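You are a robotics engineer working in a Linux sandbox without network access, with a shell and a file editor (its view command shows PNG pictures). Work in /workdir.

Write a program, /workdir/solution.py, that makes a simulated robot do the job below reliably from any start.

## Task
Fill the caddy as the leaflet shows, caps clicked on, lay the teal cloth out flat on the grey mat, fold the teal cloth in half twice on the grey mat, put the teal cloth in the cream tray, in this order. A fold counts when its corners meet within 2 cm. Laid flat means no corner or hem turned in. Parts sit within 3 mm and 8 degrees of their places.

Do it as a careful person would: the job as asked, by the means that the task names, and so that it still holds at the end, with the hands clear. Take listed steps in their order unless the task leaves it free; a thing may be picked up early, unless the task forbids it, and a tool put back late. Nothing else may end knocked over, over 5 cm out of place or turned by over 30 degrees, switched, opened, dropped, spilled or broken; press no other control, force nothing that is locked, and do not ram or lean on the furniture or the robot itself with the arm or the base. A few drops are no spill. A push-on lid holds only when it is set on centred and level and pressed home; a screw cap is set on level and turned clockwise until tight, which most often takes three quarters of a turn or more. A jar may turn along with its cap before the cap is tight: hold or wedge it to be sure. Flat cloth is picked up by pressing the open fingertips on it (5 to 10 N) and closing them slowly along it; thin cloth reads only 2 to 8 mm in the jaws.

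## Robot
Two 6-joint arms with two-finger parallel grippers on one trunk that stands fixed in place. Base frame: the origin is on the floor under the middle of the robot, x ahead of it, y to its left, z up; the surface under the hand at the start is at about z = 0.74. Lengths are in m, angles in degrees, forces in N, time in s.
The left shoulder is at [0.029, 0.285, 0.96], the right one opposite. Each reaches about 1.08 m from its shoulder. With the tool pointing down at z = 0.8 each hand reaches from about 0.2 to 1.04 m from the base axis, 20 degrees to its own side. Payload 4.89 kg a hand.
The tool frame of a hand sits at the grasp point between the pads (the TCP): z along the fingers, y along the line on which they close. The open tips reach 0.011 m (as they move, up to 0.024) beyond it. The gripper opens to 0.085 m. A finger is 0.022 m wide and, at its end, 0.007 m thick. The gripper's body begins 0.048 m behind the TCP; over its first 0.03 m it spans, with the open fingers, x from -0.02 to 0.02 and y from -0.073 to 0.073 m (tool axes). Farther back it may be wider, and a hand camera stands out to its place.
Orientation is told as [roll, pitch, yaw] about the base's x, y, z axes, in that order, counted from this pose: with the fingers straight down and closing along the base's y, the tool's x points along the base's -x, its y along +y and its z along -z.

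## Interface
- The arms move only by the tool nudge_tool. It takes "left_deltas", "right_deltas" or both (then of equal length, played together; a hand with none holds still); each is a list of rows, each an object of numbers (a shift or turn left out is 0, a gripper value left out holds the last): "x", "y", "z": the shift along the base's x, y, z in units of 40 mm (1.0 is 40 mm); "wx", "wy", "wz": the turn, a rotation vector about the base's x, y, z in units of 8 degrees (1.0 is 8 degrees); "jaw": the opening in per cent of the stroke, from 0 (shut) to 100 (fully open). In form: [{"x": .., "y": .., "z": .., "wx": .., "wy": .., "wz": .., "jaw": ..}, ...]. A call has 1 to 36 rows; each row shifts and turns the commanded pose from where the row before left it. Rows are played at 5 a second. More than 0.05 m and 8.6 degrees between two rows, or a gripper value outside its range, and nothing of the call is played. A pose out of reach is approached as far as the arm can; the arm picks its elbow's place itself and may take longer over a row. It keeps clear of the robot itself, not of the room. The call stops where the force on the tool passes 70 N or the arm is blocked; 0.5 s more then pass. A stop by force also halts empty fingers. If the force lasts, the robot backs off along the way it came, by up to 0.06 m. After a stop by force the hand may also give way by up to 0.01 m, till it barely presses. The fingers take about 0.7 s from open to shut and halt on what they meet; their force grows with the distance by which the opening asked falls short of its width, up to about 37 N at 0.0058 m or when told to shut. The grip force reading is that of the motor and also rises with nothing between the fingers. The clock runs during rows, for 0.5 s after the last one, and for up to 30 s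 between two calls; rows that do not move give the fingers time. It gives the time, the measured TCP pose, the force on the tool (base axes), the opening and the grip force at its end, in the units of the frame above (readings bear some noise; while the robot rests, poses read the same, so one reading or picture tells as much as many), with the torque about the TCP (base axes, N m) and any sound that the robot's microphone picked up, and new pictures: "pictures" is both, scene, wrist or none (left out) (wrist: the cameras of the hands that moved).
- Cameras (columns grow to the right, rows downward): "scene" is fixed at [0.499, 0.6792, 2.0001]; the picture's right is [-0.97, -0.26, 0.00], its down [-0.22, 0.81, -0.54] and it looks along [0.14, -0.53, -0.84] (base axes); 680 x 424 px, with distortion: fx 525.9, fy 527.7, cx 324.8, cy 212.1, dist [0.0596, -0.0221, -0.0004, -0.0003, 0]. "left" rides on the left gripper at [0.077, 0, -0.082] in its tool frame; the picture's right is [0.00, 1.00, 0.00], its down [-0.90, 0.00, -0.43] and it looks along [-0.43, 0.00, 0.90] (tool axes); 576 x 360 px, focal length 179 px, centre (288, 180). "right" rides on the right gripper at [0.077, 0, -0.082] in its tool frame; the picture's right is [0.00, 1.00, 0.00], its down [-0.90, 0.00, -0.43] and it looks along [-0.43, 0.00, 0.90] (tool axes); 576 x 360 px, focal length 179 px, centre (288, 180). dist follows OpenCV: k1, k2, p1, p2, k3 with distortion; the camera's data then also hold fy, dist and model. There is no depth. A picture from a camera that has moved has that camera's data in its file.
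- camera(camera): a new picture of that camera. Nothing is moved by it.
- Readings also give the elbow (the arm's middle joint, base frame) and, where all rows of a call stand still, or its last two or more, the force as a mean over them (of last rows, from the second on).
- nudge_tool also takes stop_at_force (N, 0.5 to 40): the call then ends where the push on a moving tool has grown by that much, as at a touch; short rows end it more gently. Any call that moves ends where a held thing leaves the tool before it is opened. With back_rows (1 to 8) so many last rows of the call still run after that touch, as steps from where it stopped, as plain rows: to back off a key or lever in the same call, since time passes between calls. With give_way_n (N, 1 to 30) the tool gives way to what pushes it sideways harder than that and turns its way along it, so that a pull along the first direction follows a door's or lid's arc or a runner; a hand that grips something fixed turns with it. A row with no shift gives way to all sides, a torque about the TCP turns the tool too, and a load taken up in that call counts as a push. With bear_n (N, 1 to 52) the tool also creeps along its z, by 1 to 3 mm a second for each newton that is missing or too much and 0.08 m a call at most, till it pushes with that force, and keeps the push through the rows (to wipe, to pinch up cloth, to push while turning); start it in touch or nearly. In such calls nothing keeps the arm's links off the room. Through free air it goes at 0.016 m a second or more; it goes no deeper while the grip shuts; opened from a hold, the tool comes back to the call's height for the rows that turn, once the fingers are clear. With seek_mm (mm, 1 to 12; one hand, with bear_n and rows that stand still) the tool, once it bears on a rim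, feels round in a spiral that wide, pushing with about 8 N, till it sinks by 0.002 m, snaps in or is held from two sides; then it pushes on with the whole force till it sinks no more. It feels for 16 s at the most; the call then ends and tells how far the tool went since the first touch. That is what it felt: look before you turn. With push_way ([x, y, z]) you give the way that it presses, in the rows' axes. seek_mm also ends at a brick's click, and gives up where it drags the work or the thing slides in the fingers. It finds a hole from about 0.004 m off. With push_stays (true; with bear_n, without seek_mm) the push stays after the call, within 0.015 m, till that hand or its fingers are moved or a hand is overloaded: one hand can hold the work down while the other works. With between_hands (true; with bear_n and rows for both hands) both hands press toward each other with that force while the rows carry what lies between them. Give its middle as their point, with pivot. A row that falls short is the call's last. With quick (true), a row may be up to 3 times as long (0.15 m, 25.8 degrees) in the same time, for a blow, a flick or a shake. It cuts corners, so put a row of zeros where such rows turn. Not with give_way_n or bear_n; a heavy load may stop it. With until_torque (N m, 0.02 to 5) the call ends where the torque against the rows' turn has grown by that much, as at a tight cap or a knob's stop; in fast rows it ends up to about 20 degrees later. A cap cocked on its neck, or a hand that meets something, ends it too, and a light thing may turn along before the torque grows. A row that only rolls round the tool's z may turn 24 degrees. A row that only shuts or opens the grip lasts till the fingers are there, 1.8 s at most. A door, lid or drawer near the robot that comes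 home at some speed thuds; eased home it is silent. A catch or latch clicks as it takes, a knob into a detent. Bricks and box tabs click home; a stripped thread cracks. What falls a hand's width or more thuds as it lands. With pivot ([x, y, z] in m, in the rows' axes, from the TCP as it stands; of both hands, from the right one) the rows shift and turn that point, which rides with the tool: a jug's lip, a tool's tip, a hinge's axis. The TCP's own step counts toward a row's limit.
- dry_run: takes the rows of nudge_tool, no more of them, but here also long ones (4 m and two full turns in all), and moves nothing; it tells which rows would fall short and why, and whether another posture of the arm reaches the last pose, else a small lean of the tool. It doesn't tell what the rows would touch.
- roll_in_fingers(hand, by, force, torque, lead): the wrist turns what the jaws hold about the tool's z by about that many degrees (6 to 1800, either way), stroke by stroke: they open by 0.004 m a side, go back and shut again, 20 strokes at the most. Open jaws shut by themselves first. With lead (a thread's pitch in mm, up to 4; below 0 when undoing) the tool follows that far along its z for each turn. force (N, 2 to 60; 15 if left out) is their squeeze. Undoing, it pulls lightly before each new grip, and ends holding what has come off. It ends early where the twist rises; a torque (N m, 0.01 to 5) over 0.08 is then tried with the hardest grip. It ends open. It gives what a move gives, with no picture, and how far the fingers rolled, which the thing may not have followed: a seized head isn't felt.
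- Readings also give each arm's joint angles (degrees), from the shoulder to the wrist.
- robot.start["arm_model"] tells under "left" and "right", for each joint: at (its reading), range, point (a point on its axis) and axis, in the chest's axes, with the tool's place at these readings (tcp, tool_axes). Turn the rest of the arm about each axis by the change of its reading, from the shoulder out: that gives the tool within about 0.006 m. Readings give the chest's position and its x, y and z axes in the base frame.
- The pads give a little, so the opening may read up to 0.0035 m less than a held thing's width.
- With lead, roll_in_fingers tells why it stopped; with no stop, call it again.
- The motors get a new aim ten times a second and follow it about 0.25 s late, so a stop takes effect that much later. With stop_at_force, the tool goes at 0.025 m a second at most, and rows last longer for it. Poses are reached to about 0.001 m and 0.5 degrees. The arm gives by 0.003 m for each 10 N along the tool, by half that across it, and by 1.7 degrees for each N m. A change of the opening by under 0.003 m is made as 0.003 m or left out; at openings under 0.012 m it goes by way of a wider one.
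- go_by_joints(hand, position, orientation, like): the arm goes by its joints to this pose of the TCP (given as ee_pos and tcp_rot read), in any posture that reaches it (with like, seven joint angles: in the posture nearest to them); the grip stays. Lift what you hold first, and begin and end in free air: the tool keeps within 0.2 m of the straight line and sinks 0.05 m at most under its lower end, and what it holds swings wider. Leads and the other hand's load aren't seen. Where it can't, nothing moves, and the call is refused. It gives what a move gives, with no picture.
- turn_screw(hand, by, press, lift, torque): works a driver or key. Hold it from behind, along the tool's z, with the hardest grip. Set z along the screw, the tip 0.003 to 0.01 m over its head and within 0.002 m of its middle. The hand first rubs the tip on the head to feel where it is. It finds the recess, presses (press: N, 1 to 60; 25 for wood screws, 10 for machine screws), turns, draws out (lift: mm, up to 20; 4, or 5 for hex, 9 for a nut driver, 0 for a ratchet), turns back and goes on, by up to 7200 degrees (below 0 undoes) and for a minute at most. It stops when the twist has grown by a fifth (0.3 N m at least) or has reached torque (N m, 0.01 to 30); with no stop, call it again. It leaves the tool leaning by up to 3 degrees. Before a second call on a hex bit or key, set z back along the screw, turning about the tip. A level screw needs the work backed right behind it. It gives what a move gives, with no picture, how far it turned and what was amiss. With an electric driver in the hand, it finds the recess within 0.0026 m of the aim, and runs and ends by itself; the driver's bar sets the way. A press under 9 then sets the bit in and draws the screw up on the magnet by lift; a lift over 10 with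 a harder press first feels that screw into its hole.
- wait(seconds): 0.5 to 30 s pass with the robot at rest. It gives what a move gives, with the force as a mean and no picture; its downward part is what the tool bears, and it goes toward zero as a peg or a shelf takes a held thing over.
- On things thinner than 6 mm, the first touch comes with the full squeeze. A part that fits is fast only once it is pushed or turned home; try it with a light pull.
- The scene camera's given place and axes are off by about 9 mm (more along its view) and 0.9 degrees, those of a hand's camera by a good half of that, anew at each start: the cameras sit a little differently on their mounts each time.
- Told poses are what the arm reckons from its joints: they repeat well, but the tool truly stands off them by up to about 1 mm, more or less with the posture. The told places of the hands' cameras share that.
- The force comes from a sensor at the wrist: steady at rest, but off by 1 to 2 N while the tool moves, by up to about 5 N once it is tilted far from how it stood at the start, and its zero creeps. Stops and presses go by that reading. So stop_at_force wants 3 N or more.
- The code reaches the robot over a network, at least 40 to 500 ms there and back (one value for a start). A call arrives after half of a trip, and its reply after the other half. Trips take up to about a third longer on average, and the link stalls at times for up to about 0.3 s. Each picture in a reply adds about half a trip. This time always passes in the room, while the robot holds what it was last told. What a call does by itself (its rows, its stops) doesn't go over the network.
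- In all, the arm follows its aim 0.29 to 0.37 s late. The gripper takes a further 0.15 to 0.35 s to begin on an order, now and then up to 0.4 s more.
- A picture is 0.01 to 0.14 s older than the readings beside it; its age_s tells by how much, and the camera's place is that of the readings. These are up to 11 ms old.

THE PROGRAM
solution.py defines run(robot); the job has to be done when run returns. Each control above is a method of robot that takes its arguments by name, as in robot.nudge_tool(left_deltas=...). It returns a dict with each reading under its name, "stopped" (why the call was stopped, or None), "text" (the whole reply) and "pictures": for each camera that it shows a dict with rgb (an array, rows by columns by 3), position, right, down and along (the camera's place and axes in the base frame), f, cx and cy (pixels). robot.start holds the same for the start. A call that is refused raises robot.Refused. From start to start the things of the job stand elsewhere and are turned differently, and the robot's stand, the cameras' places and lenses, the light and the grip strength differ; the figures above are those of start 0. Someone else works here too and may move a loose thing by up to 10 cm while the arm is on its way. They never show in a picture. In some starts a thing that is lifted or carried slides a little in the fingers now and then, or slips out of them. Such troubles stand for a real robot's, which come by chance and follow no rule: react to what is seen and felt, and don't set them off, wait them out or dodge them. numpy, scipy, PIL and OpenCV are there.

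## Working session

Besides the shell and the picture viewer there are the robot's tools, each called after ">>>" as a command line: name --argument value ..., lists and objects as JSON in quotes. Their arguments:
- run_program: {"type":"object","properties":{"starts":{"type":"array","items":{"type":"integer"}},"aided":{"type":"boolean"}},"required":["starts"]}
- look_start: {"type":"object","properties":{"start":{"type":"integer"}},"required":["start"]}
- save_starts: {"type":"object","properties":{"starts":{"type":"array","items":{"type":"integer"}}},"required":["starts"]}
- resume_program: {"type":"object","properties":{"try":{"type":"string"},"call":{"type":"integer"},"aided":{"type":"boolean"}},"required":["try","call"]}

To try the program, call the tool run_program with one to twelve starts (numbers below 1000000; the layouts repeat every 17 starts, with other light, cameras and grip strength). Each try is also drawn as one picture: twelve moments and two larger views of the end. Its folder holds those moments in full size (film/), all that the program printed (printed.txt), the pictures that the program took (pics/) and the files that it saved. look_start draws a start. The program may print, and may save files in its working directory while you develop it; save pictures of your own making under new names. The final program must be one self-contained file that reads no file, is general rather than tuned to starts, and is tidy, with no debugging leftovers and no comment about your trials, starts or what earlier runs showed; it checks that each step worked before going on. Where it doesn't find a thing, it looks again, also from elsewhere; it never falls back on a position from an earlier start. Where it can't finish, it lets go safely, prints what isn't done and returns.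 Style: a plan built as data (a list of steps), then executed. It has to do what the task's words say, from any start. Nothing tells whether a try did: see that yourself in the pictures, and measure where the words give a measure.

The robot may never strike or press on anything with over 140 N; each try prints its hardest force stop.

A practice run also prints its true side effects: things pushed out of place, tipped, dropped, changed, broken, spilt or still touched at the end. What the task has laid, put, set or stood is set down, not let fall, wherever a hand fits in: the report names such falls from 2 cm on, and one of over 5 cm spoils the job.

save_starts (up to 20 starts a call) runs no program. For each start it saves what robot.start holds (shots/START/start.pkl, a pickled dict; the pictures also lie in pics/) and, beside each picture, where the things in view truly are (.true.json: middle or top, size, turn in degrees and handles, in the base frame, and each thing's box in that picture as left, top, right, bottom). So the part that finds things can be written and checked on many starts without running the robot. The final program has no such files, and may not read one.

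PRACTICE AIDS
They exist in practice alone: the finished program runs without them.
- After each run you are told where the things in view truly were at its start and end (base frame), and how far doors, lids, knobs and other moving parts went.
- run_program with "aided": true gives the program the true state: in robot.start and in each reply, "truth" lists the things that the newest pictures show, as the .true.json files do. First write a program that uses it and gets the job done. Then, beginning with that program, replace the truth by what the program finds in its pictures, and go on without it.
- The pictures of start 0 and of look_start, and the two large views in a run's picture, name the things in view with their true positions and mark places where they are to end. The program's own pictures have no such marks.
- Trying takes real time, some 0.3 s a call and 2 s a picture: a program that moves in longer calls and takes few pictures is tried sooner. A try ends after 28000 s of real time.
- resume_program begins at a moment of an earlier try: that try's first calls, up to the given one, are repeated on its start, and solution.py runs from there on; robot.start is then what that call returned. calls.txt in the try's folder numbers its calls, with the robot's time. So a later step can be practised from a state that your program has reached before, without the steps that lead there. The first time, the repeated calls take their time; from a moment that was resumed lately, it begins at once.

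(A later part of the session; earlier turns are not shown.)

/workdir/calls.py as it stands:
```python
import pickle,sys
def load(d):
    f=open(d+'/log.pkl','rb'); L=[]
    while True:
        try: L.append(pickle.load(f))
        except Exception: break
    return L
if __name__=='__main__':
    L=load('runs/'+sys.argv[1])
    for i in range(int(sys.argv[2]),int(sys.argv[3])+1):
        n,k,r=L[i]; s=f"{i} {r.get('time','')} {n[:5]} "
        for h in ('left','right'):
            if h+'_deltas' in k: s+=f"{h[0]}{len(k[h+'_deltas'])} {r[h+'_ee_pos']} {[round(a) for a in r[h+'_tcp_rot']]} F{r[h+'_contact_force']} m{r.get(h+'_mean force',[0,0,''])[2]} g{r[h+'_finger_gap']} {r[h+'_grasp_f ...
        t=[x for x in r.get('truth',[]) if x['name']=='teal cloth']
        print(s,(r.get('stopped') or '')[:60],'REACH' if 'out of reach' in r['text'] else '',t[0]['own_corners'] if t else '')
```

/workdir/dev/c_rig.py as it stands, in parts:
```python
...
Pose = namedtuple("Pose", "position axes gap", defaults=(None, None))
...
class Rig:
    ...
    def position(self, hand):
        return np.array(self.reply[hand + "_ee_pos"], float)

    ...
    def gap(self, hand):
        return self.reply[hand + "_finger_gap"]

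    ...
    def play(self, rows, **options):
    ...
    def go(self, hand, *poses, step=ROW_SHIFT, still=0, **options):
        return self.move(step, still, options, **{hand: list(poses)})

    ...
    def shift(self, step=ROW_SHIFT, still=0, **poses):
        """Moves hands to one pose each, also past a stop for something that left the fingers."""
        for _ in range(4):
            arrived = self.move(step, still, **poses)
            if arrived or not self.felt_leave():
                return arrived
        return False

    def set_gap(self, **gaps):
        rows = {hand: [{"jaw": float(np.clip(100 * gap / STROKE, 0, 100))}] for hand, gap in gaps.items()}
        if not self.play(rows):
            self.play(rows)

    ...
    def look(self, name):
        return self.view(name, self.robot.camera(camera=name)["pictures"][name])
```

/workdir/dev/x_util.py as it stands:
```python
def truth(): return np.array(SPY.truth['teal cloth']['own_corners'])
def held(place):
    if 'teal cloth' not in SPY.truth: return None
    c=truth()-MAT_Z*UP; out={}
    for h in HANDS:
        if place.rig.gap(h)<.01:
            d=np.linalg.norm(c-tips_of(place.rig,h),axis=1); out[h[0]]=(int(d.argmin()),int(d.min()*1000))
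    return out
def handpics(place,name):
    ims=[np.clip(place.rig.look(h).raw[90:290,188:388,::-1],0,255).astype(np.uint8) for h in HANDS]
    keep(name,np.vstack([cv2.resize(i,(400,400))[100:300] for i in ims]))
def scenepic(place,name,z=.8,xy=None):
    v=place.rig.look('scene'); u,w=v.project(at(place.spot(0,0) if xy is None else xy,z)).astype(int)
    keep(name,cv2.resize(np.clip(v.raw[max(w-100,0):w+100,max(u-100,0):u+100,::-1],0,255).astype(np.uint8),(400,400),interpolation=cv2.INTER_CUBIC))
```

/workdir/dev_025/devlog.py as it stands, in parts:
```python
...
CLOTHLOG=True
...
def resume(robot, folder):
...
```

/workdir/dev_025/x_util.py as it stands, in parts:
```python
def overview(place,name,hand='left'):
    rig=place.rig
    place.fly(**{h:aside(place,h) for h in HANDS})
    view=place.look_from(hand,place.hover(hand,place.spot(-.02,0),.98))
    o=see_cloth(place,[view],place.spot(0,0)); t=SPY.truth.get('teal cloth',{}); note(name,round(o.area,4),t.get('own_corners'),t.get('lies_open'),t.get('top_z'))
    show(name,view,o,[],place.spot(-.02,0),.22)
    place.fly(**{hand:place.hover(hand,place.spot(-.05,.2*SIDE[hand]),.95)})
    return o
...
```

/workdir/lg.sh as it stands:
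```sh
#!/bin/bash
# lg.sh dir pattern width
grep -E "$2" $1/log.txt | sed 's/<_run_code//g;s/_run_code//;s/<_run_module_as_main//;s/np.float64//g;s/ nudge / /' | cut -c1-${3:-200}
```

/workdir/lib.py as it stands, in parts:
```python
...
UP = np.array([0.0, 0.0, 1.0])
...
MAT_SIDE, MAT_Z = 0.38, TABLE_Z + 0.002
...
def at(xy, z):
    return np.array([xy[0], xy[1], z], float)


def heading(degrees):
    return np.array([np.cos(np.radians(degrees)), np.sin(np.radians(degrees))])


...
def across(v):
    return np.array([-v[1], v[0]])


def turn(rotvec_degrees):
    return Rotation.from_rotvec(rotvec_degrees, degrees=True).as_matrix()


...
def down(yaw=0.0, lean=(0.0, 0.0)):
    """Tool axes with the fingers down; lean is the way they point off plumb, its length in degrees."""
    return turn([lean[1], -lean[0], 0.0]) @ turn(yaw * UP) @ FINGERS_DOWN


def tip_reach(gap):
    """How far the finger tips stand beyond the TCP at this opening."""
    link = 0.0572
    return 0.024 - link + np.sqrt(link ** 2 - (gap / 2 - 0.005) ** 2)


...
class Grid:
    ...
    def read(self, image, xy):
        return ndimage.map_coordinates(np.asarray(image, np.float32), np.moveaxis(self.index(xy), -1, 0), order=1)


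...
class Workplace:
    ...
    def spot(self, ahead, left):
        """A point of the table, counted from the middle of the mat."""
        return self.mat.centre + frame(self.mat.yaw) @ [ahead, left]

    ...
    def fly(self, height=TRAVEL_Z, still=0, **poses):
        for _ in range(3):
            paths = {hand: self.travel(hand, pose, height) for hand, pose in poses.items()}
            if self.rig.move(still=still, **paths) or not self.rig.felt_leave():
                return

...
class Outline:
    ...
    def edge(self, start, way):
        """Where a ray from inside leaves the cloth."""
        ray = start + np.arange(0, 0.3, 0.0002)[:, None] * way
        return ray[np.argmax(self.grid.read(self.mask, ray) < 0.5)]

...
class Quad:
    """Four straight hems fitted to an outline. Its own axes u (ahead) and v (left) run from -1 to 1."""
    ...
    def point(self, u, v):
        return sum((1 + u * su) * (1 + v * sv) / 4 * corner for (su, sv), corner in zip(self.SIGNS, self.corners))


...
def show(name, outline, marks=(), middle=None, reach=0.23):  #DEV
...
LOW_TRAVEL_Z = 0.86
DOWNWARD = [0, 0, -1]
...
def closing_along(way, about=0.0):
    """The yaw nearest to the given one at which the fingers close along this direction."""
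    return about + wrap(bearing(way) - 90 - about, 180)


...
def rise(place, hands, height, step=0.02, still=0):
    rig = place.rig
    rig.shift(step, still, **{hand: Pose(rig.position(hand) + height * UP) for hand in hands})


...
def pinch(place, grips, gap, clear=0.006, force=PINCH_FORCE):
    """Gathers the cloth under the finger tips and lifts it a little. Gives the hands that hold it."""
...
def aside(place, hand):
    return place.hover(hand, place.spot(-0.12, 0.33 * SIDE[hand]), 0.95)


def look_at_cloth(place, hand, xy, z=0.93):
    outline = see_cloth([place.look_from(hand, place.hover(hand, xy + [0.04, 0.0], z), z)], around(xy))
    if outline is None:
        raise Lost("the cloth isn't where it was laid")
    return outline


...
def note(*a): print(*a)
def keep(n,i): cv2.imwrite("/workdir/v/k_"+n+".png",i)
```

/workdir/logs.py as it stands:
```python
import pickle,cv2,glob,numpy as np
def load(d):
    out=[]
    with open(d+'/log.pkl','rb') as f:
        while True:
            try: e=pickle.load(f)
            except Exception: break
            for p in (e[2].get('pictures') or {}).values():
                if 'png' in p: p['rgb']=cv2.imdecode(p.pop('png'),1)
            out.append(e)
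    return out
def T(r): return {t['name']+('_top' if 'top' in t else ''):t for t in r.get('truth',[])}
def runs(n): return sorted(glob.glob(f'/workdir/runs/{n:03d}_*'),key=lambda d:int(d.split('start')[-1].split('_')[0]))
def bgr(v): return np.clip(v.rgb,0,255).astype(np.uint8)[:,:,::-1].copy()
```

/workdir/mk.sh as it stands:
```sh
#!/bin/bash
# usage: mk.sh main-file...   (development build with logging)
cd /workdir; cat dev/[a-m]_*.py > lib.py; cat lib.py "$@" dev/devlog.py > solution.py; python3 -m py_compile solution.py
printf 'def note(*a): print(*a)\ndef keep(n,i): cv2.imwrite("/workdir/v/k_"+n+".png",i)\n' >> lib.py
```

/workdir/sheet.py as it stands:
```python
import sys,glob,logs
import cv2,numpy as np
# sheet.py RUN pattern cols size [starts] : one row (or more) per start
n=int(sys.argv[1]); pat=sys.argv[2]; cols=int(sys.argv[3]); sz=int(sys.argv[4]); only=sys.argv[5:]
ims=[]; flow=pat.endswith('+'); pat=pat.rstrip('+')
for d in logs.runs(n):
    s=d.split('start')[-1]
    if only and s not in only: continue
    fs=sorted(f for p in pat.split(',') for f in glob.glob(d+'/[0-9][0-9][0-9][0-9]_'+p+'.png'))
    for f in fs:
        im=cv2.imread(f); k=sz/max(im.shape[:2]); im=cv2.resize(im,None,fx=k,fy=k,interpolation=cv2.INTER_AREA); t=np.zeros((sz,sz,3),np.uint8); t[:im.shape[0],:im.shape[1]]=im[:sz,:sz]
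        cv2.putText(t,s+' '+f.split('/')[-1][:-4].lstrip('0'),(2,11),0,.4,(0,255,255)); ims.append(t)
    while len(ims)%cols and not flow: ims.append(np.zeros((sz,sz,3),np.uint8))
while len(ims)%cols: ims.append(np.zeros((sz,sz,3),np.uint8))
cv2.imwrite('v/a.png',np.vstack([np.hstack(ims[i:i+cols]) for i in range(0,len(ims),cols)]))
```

View /workdir/v/a.png

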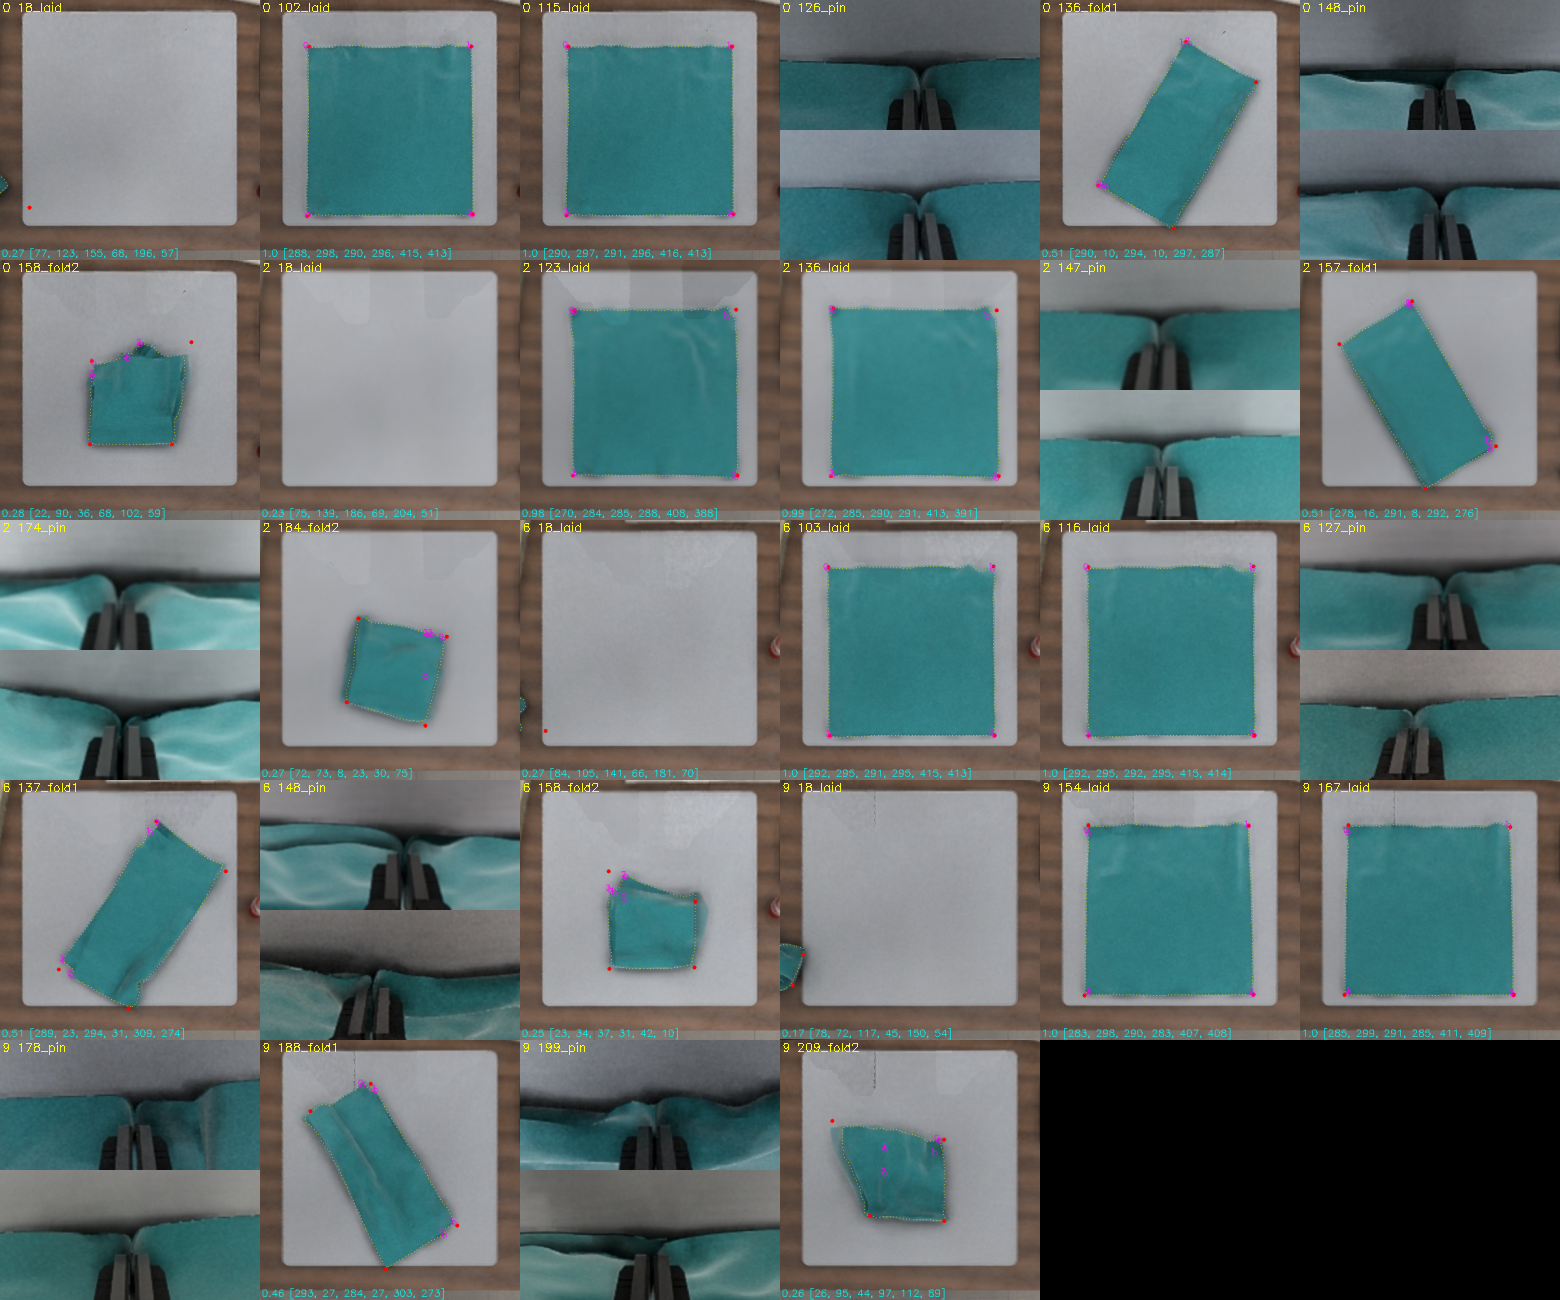

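```bash
cd /workdir; python3 - <<'E'
import logs,calls,re,numpy as np
np.set_printoptions(precision=0,suppress=True)
for d in logs.runs(26):
    T=open(d+'/log.txt').read(); m=re.search(r'# (\d+) TRUE fold1',T)
    if not m: continue
    n=int(m.group(1)); L=calls.load(d)
    def C(i):
        for j in range(i,0,-1):
            t=[x for x in L[j][2].get('truth',[]) if x['name']=='teal cloth']
            if t: return np.array(t[0]['own_corners'])
    n0=int(re.findall(r'# (\d+) TRUE laid',T)[-1]); c0=C(n0); c=C(n)
    o=np.argsort(c0[:,0]); near=sorted(o[:2],key=lambda k:-c0[k,1]); far=sorted(o[2:],key=lambda k:-c0[k,1])
    out=[]
    for i in (n-8,n-7,n-6,n-5,n-4,n):
        c=C(i); side=(c[near[0]]-c[near[1]])[:2]; side/=np.linalg.norm(side); way=np.array([side[1],-side[0]])
        out.append(' '.join(str(np.r_[(c[a]-c[b])[:2]@way,(c[a]-c[b])[:2]@side,(c[a]-c[b])[2]]*1000) for a,b in zip(near,far)))
    print(d[-7:],n,'hang',out[1],'| down',out[3],'| end',out[5], 'z hang',(C(n-7)[:,2]-.742)*1000)
E
for s in 1 4 11 15 5 8; do echo "== $s"; grep -E "^#.*(TRUE laid|LOST|hem|stretch|edge [0-9-]|trail [0-9.]* [0-9]* \{)" runs/026_start$s/log.txt | sed 's/np.float64//g;s/array//g' | awk '{ if ($3=="trail") printf "t%s ",$4; else if ($3=="TRUE") printf "\n[%s %s] ",$2,$6; else if ($3=="stretch") printf "s%s ",$4; else if ($3=="edge") printf "e%s,%s ",$4,$5; else {$1="";printf "%s ",$0}}'; echo; done
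```

```text
_start0 136 hang [-8. -7.  0.] [-1. -2. -1.] | down [-9. -3. -5.] [-8. -7. -1.] | end [-9. -3. -5.] [-8. -7. -1.] z hang [37. 41. 40. 37.]
_start1 577 hang [-17. -18.   3.] [-13. -17.  -8.] | down [-19.  -7. -19.] [  4. -19. -13.] | end [-17.  -6. -21.] [  7. -20. -14.] z hang [38. 46. 47. 50.]
_start2 157 hang [-36.   1. -12.] [  7. -13.  -6.] | down [-0. -1. -8.] [ -4. -15.   7.] | end [-0. -1. -8.] [ -4. -15.   6.] z hang [51. 42. 36. 39.]
_start3 240 hang [-13.  -5.   2.] [-10.  -1.  -5.] | down [-14.  -2. -16.] [-17.  -3.   2.] | end [-14.  -2. -16.] [-16.  -3.   2.] z hang [37. 49. 44. 39.]
_start4 600 hang [-45.  12. -31.] [-16.   3. -27.] | down [ 20.   7. -12.] [ 18.   4. -12.] | end [ 20.   7. -12.] [ 18.   4. -12.] z hang [58. 31. 23. 54.]
_start5 310 hang [-13. -10.  -9.] [-17. -21. -12.] | down [-20. -10.  -6.] [-16. -19. -25.] | end [-21.  -9.  -6.] [-17. -19. -24.] z hang [43. 55. 44. 35.]
_start6 137 hang [-13. -12. -34.] [ 10. -15.  -4.] | down [ 29. -13.  -4.] [ -5. -21.   9.] | end [ 28. -13.  -4.] [ -5. -21.  10.] z hang [59. 50. 46. 25.]
_start8 239 hang [-15.   6.  -9.] [-15.  13.   4.] | down [ 1. 11. -5.] [-20.   8.  -7.] | end [ 1. 11. -5.] [-20.   8.  -7.] z hang [52. 47. 38. 56.]
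_start9 188 hang [-30. -17. -36.] [ -1. -15.   0.] | down [ 16. -19. -11.] [-25. -13.   0.] | end [ 17. -18. -11.] [-25. -13.   0.] z hang [57. 37. 37. 21.]
start11 705 hang [-46. -12. -17.] [-11. -10. -34.] | down [ -6. -22. -19.] [ 13.  -7. -21.] | end [ -5. -22. -20.] [ 13.  -7. -21.] z hang [51. 60. 26. 34.]
start16 210 hang [-7.  0.  3.] [ 3. -8. -6.] | down [-9. -3. -1.] [-3. -9.  0.] | end [-9. -3. -2.] [-3. -9.  0.] z hang [40. 43. 37. 43.]
== 1

[18 0.2] t0.274 t0.277 t0.313 t0.175 t0.339 s0.305 s0.182 e0.11,0.204 
[143 0.48] t0.337 t0.312 t0.311 t0.192 t0.255 t0.237 t0.143 t0.244  280 LOST the cloth doesn't hang out to its length 
[288 0.24] t0.138 t0.22 t0.225 t0.129 t0.284 t0.263 t0.163 t0.305  432 LOST the cloth doesn't hang out to its length 
[440 0.24] t0.145 t0.301 t0.344 s0.33 s0.248 e0.137,0.292 
[529 0.75] 
[543 0.94] 
[556 0.97] 
== 4

[18 0.18] t0.218 t0.263 t0.264 t0.154 t0.237 t0.357 s0.351 s0.268 e0.132,0.209 
[159 0.6] 
[172 0.78]  172 hem s0.182 e0.198,0.24 
[189 0.73] 
[203 0.77]  203 hem  210 LOST the hand is held up 
[217 0.41] t0.302 t0.33 t0.325 t0.19 t0.331 t0.318 t0.158 t0.173  361 LOST the cloth doesn't hang out to its length 
[369 0.16] t0.195 t0.255 t0.316 t0.177 t0.326 t0.344 s0.323 s0.214 e0.132,0.288 
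[508 0.74] 
[522 0.89] 
[535 0.94]  535 hem s0.182 e0.192,0.29 
[552 0.85] 
[566 0.98] 
[579 0.98] 
== 11

[18 0.26] t0.189 t0.232 t0.286 t0.154 t0.288 t0.298 t0.228 t0.281  162 LOST the cloth doesn't hang out to its length 
[170 0.17] t0.178 t0.278 t0.342 s0.298 s0.182 e0.126,0.286 
[255 0.69] 
[268 0.97]  268 hem s0.206 e0.133,0.233 
[292 0.67] 
[306 0.85]  306 hem  315 LOST the cloth slipped from the fingers 
[323 0.22] t0.293 t0.308 t0.296 t0.203 t0.319 t0.324 t0.155 t0.14  467 LOST the cloth doesn't hang out to its length 
[475 0.18] t0.154 t0.273 t0.285 t0.203 t0.326 t0.349 s0.315 s0.218 e0.124,0.287 
[620 0.72] 
[634 0.93]  634 hem s0.182 e0.131,0.285 
[650 0.71] 
[664 0.96] 
[677 0.98] 
== 15

[18 0.28] t0.279 t0.27 t0.28 t0.203 t0.291 t0.303 t0.168 t0.26  168 LOST the cloth doesn't hang out to its length 
[176 0.3] t0.262 t0.281 t0.277 t0.132 t0.262 t0.319 t0.172 t0.215  320 LOST the cloth doesn't hang out to its length 
[328 0.41] t0.257 t0.341 s0.329 s0.268 e0.139,0.296 
[400 0.78] 
[414 0.98] 
[427 0.9]  427 hem s0.2 e0.115,0.292 
[450 0.7] 
[464 0.95] 
[477 0.95] 
[490 0.95]  490 hem s0.206 e0.135,0.29 
[514 0.71] 
[528 0.95] 
[541 0.92] 
[554 0.96]  554 hem  561 LOST the cloth slipped from the fingers 
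[569 0.39] t0.3 t0.347 s0.334 s0.255 e0.149,0.288 
[640 0.78] 
== 5

[18 0.19] t0.279 t0.346 s0.307 s0.218 e0.105,0.29 
[89 0.65] 
[103 0.84]  103 hem  116 LOST the hand is held up 
[123 0.44] t0.334 t0.319 t0.3 t0.157 t0.257 t0.352 s0.328 s0.248 e0.142,0.289 
[262 0.79] 
[276 0.98] 
[289 0.98] 
== 8

[18 0.21] t0.266 t0.289 t0.242 t0.215 t0.316 t0.333 t0.184 t0.339 s0.309 s0.251 e0.141,0.287 
[191 0.74] 
[205 1.0] 
[218 1.0] 
```

```bash
cd /workdir; cat >> dev/x_util.py <<'E'
def crop(place,h,name,label=''):
    im=cv2.resize(np.clip(place.rig.look(h).raw[100:280,198:378,::-1],0,255).astype(np.uint8),(400,400),interpolation=cv2.INTER_CUBIC)
    cv2.putText(im,label,(2,394),0,.7,(255,255,0),2); keep(name,im)
def status(place,name):
    o=overview(place); show(name,o,[],place.spot(-.02,0)); return o
E
cat > dev/x_p1.py <<'E'
def run(robot):
    global CLOTHLOG; CLOTHLOG=False
    place=resume(robot,'026_start0'); rig=place.rig
    o=overview(place); q=Quad(o,60); out=heading(q.yaw); h='left'
    place.fly(right=aside(place,'right'))
    for v,force,splay in ((-.75,20,0),(-.25,35,0),(.25,50,0),(.75,35,25)):
        xy=o.edge(q.point(0,v),out)-(.026+splay/2500)*out
        pinch(place,{h:(xy,down(closing_along(across(out),q.yaw-180),-splay*out))},.036,force=force)
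        g=rig.gap(h); rise(place,[h],.015,still=1); crop(place,h,'pin',f'{force}N s{splay} {g}')
        rise(place,[h],-.025); rig.set_gap(left=.036); rise(place,[h],.05)
    status(place,'end')
E
./mk.sh dev/x_util.py dev/x_p1.py; grep -n "^13[4-7] " runs/026_start0/calls.txt | cut -c1-120
```

```text
134:134 256.8 s nudge_tool
135:135 256.8 s camera
136:136 256.9 s camera
137:137 258.4 s nudge_tool
```

>>> resume_program --try "026_start0" --call 136 --aided true

```text
start 0: the program ran to its end; ended at 354 s after 48 calls; force stops 0; side effects: none; picture: runs/027_start0/film.png
truly, at the start (base frame, m): screen spray bottle middle [0.654, -0.381, 0.782], turned 124.0 degrees; alcohol bottle middle [0.73, -0.501, 0.777], turned -164.0 degrees; lens polish bottle middle [0.801, -0.609, 0.773], turned 133.0 degrees; swab tube middle [0.616, -0.477, 0.767], turned 176.0 degrees; air blower middle [0.594, -0.42, 0.781], turned 178.0 degrees; lens brush middle [0.623, -0.571, 0.775], turned 166.0 degrees; cleaning putty pot middle [0.713, -0.299, 0.761], turned -2.0 degrees; blue bottle cap middle [0.676, -0.571, 0.75], turned -111.0 degrees; red bottle cap middle [0.653, -0.274, 0.75], turned -124.0 degrees; green bottle cap middle [0.721, -0.375, 0.75], turned 146.0 degrees; teal cloth middle [0.644, 0.278, 0.756], its own corners [[0.587, 0.367, 0.769], [0.637, 0.315, 0.741], [0.737, 0.243, 0.741], [0.649, 0.371, 0.741]], 27% lying open; grey mat top [0.783, -0.035, 0.742], turned -90.0 degrees; cream tray top [0.931, 0.306, 0.744], turned -95.0 degrees; cleaning caddy middle [0.866, -0.375, 0.75], turned -90.0 degrees; cream tray middle [0.931, 0.306, 0.751], turned -95.0 degrees
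truly, at the end (base frame, m): screen spray bottle middle [0.654, -0.381, 0.782], turned 124.0 degrees; alcohol bottle middle [0.73, -0.501, 0.777], turned -164.0 degrees; lens polish bottle middle [0.801, -0.609, 0.773], turned 133.0 degrees; swab tube middle [0.616, -0.477, 0.767], turned 176.0 degrees; air blower middle [0.594, -0.42, 0.781], turned 178.0 degrees; lens brush middle [0.623, -0.571, 0.775], turned 166.0 degrees; cleaning putty pot middle [0.713, -0.299, 0.761], turned -2.0 degrees; blue bottle cap middle [0.676, -0.571, 0.75], turned -111.0 degrees; red bottle cap middle [0.653, -0.274, 0.75], turned -124.0 degrees; green bottle cap middle [0.721, -0.375, 0.75], turned 146.0 degrees; teal cloth middle [0.765, -0.043, 0.746], its own corners [[0.721, 0.105, 0.745], [0.916, -0.05, 0.748], [0.915, -0.068, 0.748], [0.659, 0.074, 0.745]], 51% lying open; grey mat top [0.783, -0.035, 0.742], turned -90.0 degrees; cream tray top [0.931, 0.306, 0.744], turned -95.0 degrees; cleaning caddy middle [0.866, -0.375, 0.75], turned -90.0 degrees; cream tray middle [0.931, 0.306, 0.751], turned -95.0 degrees; leaflet middle [1.093, -0.217, 0.873], turned -102.0 degrees
real 180
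```

```bash
cd /workdir; python3 sheet.py 27 'pin,end+' 5 280
```

```text
(no output)
```

View /workdir/v/a.png

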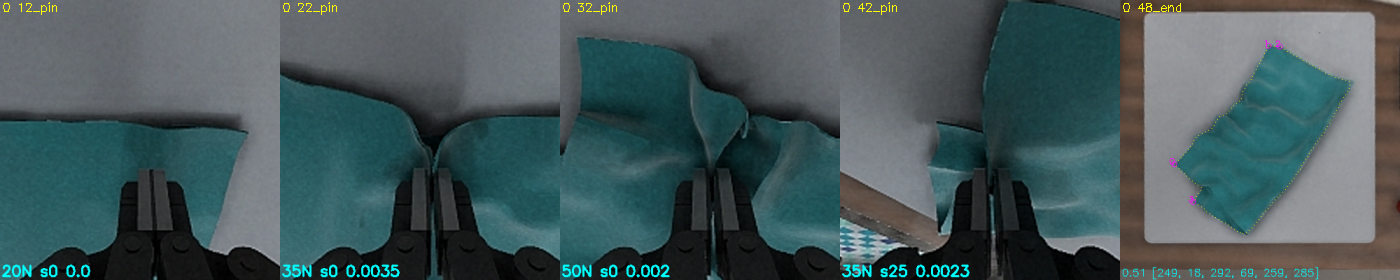

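```bash
cd /workdir; cat >> dev/x_util.py <<'E'
def plough(place,h,edge,out,gap,lean0,lean1,fixed,force=8,outside=.004,about=0,tilt=0):
    """outer finger's pad starts `outside` beyond the edge; fixed=1: inner finger stays, 0: symmetric"""
    rig=place.rig; yaw=closing_along(out,about)
    def pose(g,lean):
        ax=turn(at(out,0)*tilt)@down(yaw,-lean*out); s=np.sign(ax[:2,1]@out)
        pad=edge+(outside-(gap-g)*(1+fixed)/2)*out
        tip=at(pad,MAT_Z)+.007*np.sin(np.radians(lean))*UP+.011*abs(ax[2,0])*UP
        return Pose(tip-s*ax[:,1]*g/2-tip_reach(g)*ax[:,2],ax,g)
    p=pose(gap,lean0)
    place.fly(LOW_TRAVEL_Z,**{h:p._replace(position=p.position+.035*UP)})
    rig.shift(.015,1,**{h:p._replace(position=p.position+.006*UP)})
    rig.play({h:[{}]*5},bear_n=force,push_way=DOWNWARD)
    dz=rig.position(h)[2]-p.position[2]; note('press',round(dz*1000,1),rig.force(h),rig.reply[h+'_moment'])
    path=[pose(g,l) for g,l in zip(np.linspace(gap,0,11)[1:],np.linspace(lean0,lean1,11)[1:])]
    path=[q._replace(position=at(q.position,rig.position(h)[2]+q.position[2]-p.position[2])) for q in path]
    rig.go(h,*path,still=2,bear_n=force,push_way=DOWNWARD)
    rig.shift(.008,2,**{h:Pose(rig.position(h)+.016*UP,gap=0.0)})
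    return rig.gap(h)
E
cat > dev/x_p1.py <<'E'
def run(robot):
    global CLOTHLOG; CLOTHLOG=False
    place=resume(robot,'026_start0'); rig=place.rig
    o=overview(place); q=Quad(o,60); out=heading(q.yaw); h='left'
    place.fly(right=aside(place,'right'))
    for v,l0,l1,fixed in ((-.8,5,16,1),(.8,10,16,1),(-.27,5,16,0),(.27,16,16,1)):
        o=look_at_cloth(place,h,q.centre)
        g=plough(place,h,o.edge(q.point(0,v),out),out,.044,l0,l1,fixed)
        rise(place,[h],.015,still=1); crop(place,h,'pin',f'{l0} {l1} {fixed} {g}'); note(truth())
        rise(place,[h],-.025); rig.set_gap(left=.03); rise(place,[h],.05)
    status(place,'end')
E
./mk.sh dev/x_util.py dev/x_p1.py
```

```text
(no output)
```

>>> resume_program --try "026_start0" --call 136 --aided true

```text
start 0: the program ran to its end; ended at 335 s after 56 calls; force stops 0; side effects: none; picture: runs/028_start0/film.png
truly, at the start (base frame, m): screen spray bottle middle [0.654, -0.381, 0.782], turned 124.0 degrees; alcohol bottle middle [0.73, -0.501, 0.777], turned -164.0 degrees; lens polish bottle middle [0.801, -0.609, 0.773], turned 133.0 degrees; swab tube middle [0.616, -0.477, 0.767], turned 176.0 degrees; air blower middle [0.594, -0.42, 0.781], turned 178.0 degrees; lens brush middle [0.623, -0.571, 0.775], turned 166.0 degrees; cleaning putty pot middle [0.713, -0.299, 0.761], turned -2.0 degrees; blue bottle cap middle [0.676, -0.571, 0.75], turned -111.0 degrees; red bottle cap middle [0.653, -0.274, 0.75], turned -124.0 degrees; green bottle cap middle [0.721, -0.375, 0.75], turned 146.0 degrees; teal cloth middle [0.644, 0.278, 0.756], its own corners [[0.587, 0.367, 0.769], [0.637, 0.315, 0.741], [0.737, 0.243, 0.741], [0.649, 0.371, 0.741]], 27% lying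 open; grey mat top [0.783, -0.035, 0.742], turned -90.0 degrees; cream tray top [0.931, 0.306, 0.744], turned -95.0 degrees; cleaning caddy middle [0.866, -0.375, 0.75], turned -90.0 degrees; cream tray middle [0.931, 0.306, 0.751], turned -95.0 degrees
truly, at the end (base frame, m): screen spray bottle middle [0.654, -0.381, 0.782], turned 124.0 degrees; alcohol bottle middle [0.73, -0.501, 0.777], turned -164.0 degrees; lens polish bottle middle [0.801, -0.609, 0.773], turned 133.0 degrees; swab tube middle [0.616, -0.477, 0.767], turned 176.0 degrees; air blower middle [0.594, -0.42, 0.781], turned 178.0 degrees; lens brush middle [0.623, -0.571, 0.775], turned 166.0 degrees; cleaning putty pot middle [0.713, -0.299, 0.761], turned -2.0 degrees; blue bottle cap middle [0.676, -0.571, 0.75], turned -111.0 degrees; red bottle cap middle [0.653, -0.274, 0.75], turned -124.0 degrees; green bottle cap middle [0.721, -0.375, 0.75], turned 146.0 degrees; teal cloth middle [0.751, -0.051, 0.748], its own corners [[0.68, 0.073, 0.743], [0.893, -0.032, 0.746], [0.903, -0.053, 0.748], [0.668, 0.054, 0.743]], 45% lying open; grey mat top [0.783, -0.035, 0.742], turned -90.0 degrees; cream tray top [0.931, 0.306, 0.744], turned -95.0 degrees; cleaning caddy middle [0.866, -0.375, 0.75], turned -90.0 degrees; cream tray middle [0.931, 0.306, 0.751], turned -95.0 degrees; leaflet middle [1.093, -0.217, 0.873], turned -102.0 degrees
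real 127
```

```bash
cd /workdir; python3 sheet.py 28 'pin,end+' 5 280; grep -A3 -E "^#" runs/028_start0/log.txt | grep -E "^(#| \[)" | cut -c1-150 | tail -n +2
```

```text
# 10 press 40.2 [ 1.25 -0.34 -0.13] [0.04, 0.09, 0.04]
# 14 [[ 0.662  0.087  0.75 ]
 [ 0.913 -0.059  0.749]
 [ 0.915 -0.069  0.748]
 [ 0.66   0.078  0.745]]
# 22 press -0.2 [-0.64  1.75  5.46] [0.29, 0.01, 0.07]
# 26 [[ 0.649  0.061  0.775]
 [ 0.911 -0.056  0.749]
 [ 0.913 -0.064  0.747]
 [ 0.664  0.055  0.765]]
# 34 press -0.1 [-0.76  1.12  5.13] [0.21, -0.03, 0.06]
# 38 [[ 0.665  0.081  0.743]
 [ 0.9   -0.037  0.747]
 [ 0.912 -0.063  0.748]
 [ 0.649  0.061  0.743]]
# 46 press -0.8 [-0.09  1.42  4.7 ] [0.25, -0.04, 0.04]
# 50 [[ 0.694  0.065  0.743]
 [ 0.892 -0.031  0.745]
 [ 0.903 -0.053  0.747]
 [ 0.67   0.051  0.743]]
# 56 TRUE end 0.0388 0.45 [237, 23, 258, 22, 256, 240] [1 4 6 1] 0.77
```

View /workdir/v/a.png

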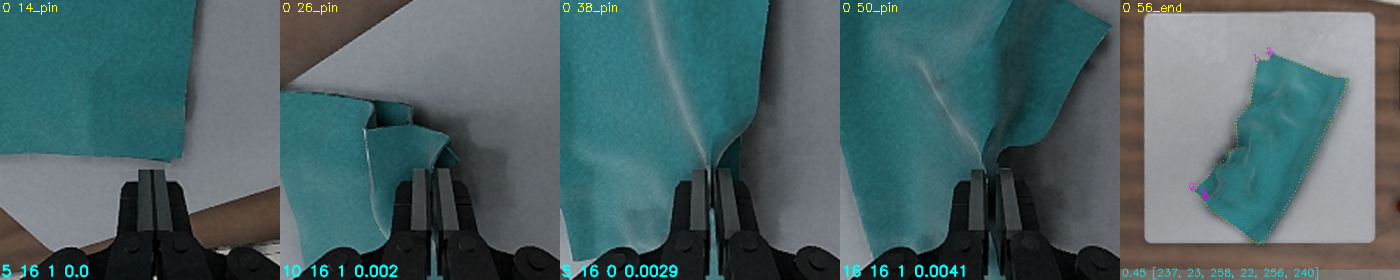

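```bash
cd /workdir; ./lg.sh runs/028_start0 "^(7|8|9|10|11|12|20|21|22|23|24|47|48) " 330; python3 calls.py 028_start0 22 26 | cut -c1-260
```

```text
7  camer look_from<look_at_cloth left 
8 267.3 fly<plough  L [0.8823, -0.0607, 0.8298] [-4.7, -7.8, -30.3] F[1.0, -0.2, -0.2] g0.0444 0.1 left hand out of reach, approached as far as the arm can: row 7 (row 7: joint 3 at its end (1 is at the shoulder); short by 0.029 m and 8.0 degrees)
9 268.2 shift<plough  L [0.8811, -0.06, 0.8225] [-4.7, -7.2, -30.2] F[0.9, 0.1, 0.2] g0.0444 0.1 left hand out of reach, approached as far as the arm can: row 1 (row 1: joint 3 at its end (1 is at the shoulder); short by 0.007 m and 1.0 degrees)
10 269.9 plough  L [0.8807, -0.0596, 0.8061] [-4.7, -7.1, -30.3] F[1.25, -0.34, -0.13] g0.0444 0.2 
11 271.4 plough  L [0.8806, -0.059, 0.8056] [-5.1, -6.7, -29.7] F[1.0, -0.3, -0.2] g0.0397 0.1 left hand out of reach, approached as far as the arm can: row 1 (row 1: joint 3 at its end (1 is at the shoulder); short by 0.004 m and 7.0 degrees)
12 273.0 shift<plough  L [0.8797, -0.0583, 0.8221] [-5.1, -6.7, -29.7] F[0.72, -0.09, -0.48] g0.0 30.2 
20 283.4 fly<plough  L [0.6811, 0.0634, 0.8032] [-10.3, 0.2, -29.9] F[0.7, -0.2, 0.0] g0.0444 0.0 
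21 284.7 shift<plough  L [0.6802, 0.0629, 0.7744] [-9.9, -0.1, -30.4] F[0.2, -0.2, 0.0] g0.0444 0.1 
22 286.4 plough  L [0.6807, 0.0635, 0.7679] [-9.5, -0.1, -30.3] F[-0.64, 1.75, 5.46] g0.0447 1.1 
23 289.5 plough  L [0.673, 0.0472, 0.769] [-16.0, 0.0, -29.6] F[3.84, 5.53, 9.27] g0.0052 21.8 
24 291.0 shift<plough  L [0.6711, 0.0451, 0.7809] [-16.3, 0.2, -30.0] F[0.92, 0.28, 0.04] g0.002 36.5 
47 324.7 plough  L [0.7362, 0.0012, 0.7675] [-16.0, -0.3, -30.0] F[4.02, 4.67, 7.87] g0.0041 8.8 
48 326.2 shift<plough  L [0.7349, 0.0002, 0.7801] [-16.3, 0.1, -30.0] F[0.51, -0.27, 0.11] g0.0041 8.5 
22 286.4 nudge l5 [0.6807, 0.0635, 0.7679] [-10, 0, -30] F[-1.1, 2.3, 8.0] m5.46 g0.0447 1.1    [[0.662, 0.087, 0.75], [0.913, -0.059, 0.749], [0.915, -0.069, 0.748], [0.66, 0.078, 0.745]]
23 289.5 nudge l12 [0.673, 0.0472, 0.769] [-16, 0, -30] F[3.3, 5.7, 9.2] m9.27 g0.0052 21.8    [[0.648, 0.06, 0.746], [0.912, -0.057, 0.749], [0.914, -0.065, 0.747], [0.65, 0.058, 0.744]]
24 291.0 nudge l4 [0.6711, 0.0451, 0.7809] [-16, 0, -30] F[1.1, 0.4, 0.2] m0.04 g0.002 36.5    [[0.655, 0.063, 0.759], [0.911, -0.057, 0.749], [0.914, -0.065, 0.747], [0.665, 0.056, 0.747]]
25 292.1 nudge l2 [0.671, 0.0453, 0.7956] [-16, 0, -30] F[0.4, 0.2, -0.3] m g0.002 36.1    [[0.649, 0.061, 0.775], [0.911, -0.056, 0.749], [0.913, -0.064, 0.747], [0.664, 0.055, 0.765]]
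26  camer    [[0.649, 0.061, 0.775], [0.911, -0.056, 0.749], [0.913, -0.064, 0.747], [0.664, 0.055, 0.765]]
```

```bash
cd /workdir; python3 - <<'E'
import calls
L=calls.load('runs/028_start0')
for i in (47,48,49):
    print(i,[round(r.get('jaw',-1),2) for r in L[i][1]['left_deltas']],L[i][2]['left_finger_gap'],L[i][2]['left_grasp_force'],L[i][2]['text'][:60].replace('\n','|'))
import glob,collections
# grip force after every lift that follows a pinch in batch 26
c=collections.Counter()
for d in glob.glob('runs/026_*'):
    for l in open(d+'/log.txt'):
        if ' shift<pinch ' in l:
            import re
            for g,f in re.findall(r'g(0\.\d+) ([\d.]+)',l): c[(float(g)>0,int(float(f)//5)*5)]+=1
print(sorted(c.items()))
E
```

```text
47 [46.59, 41.41, 36.24, 31.06, 25.88, 20.71, 15.53, 10.35, 5.18, 0.0, -1, -1] 0.0041 8.8 time: 324.7|left_ee_pos: [0.7362, 0.0012, 0.7675]|left_tcp_r
48 [0.0, 0.0, -1, -1] 0.0041 8.5 time: 326.2|left_ee_pos: [0.7349, 0.0002, 0.7801]|left_tcp_r
49 [-1, -1] 0.0041 8.1 time: 327.3|left_ee_pos: [0.7346, 0.0001, 0.7947]|left_tcp_r
[((False, 15), 3), ((False, 20), 8), ((False, 25), 2), ((False, 30), 4), ((True, 0), 13), ((True, 5), 13), ((True, 10), 10), ((True, 15), 8), ((True, 20), 51), ((True, 25), 31), ((True, 30), 41), ((True, 35), 66), ((True, 40), 11)]
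```

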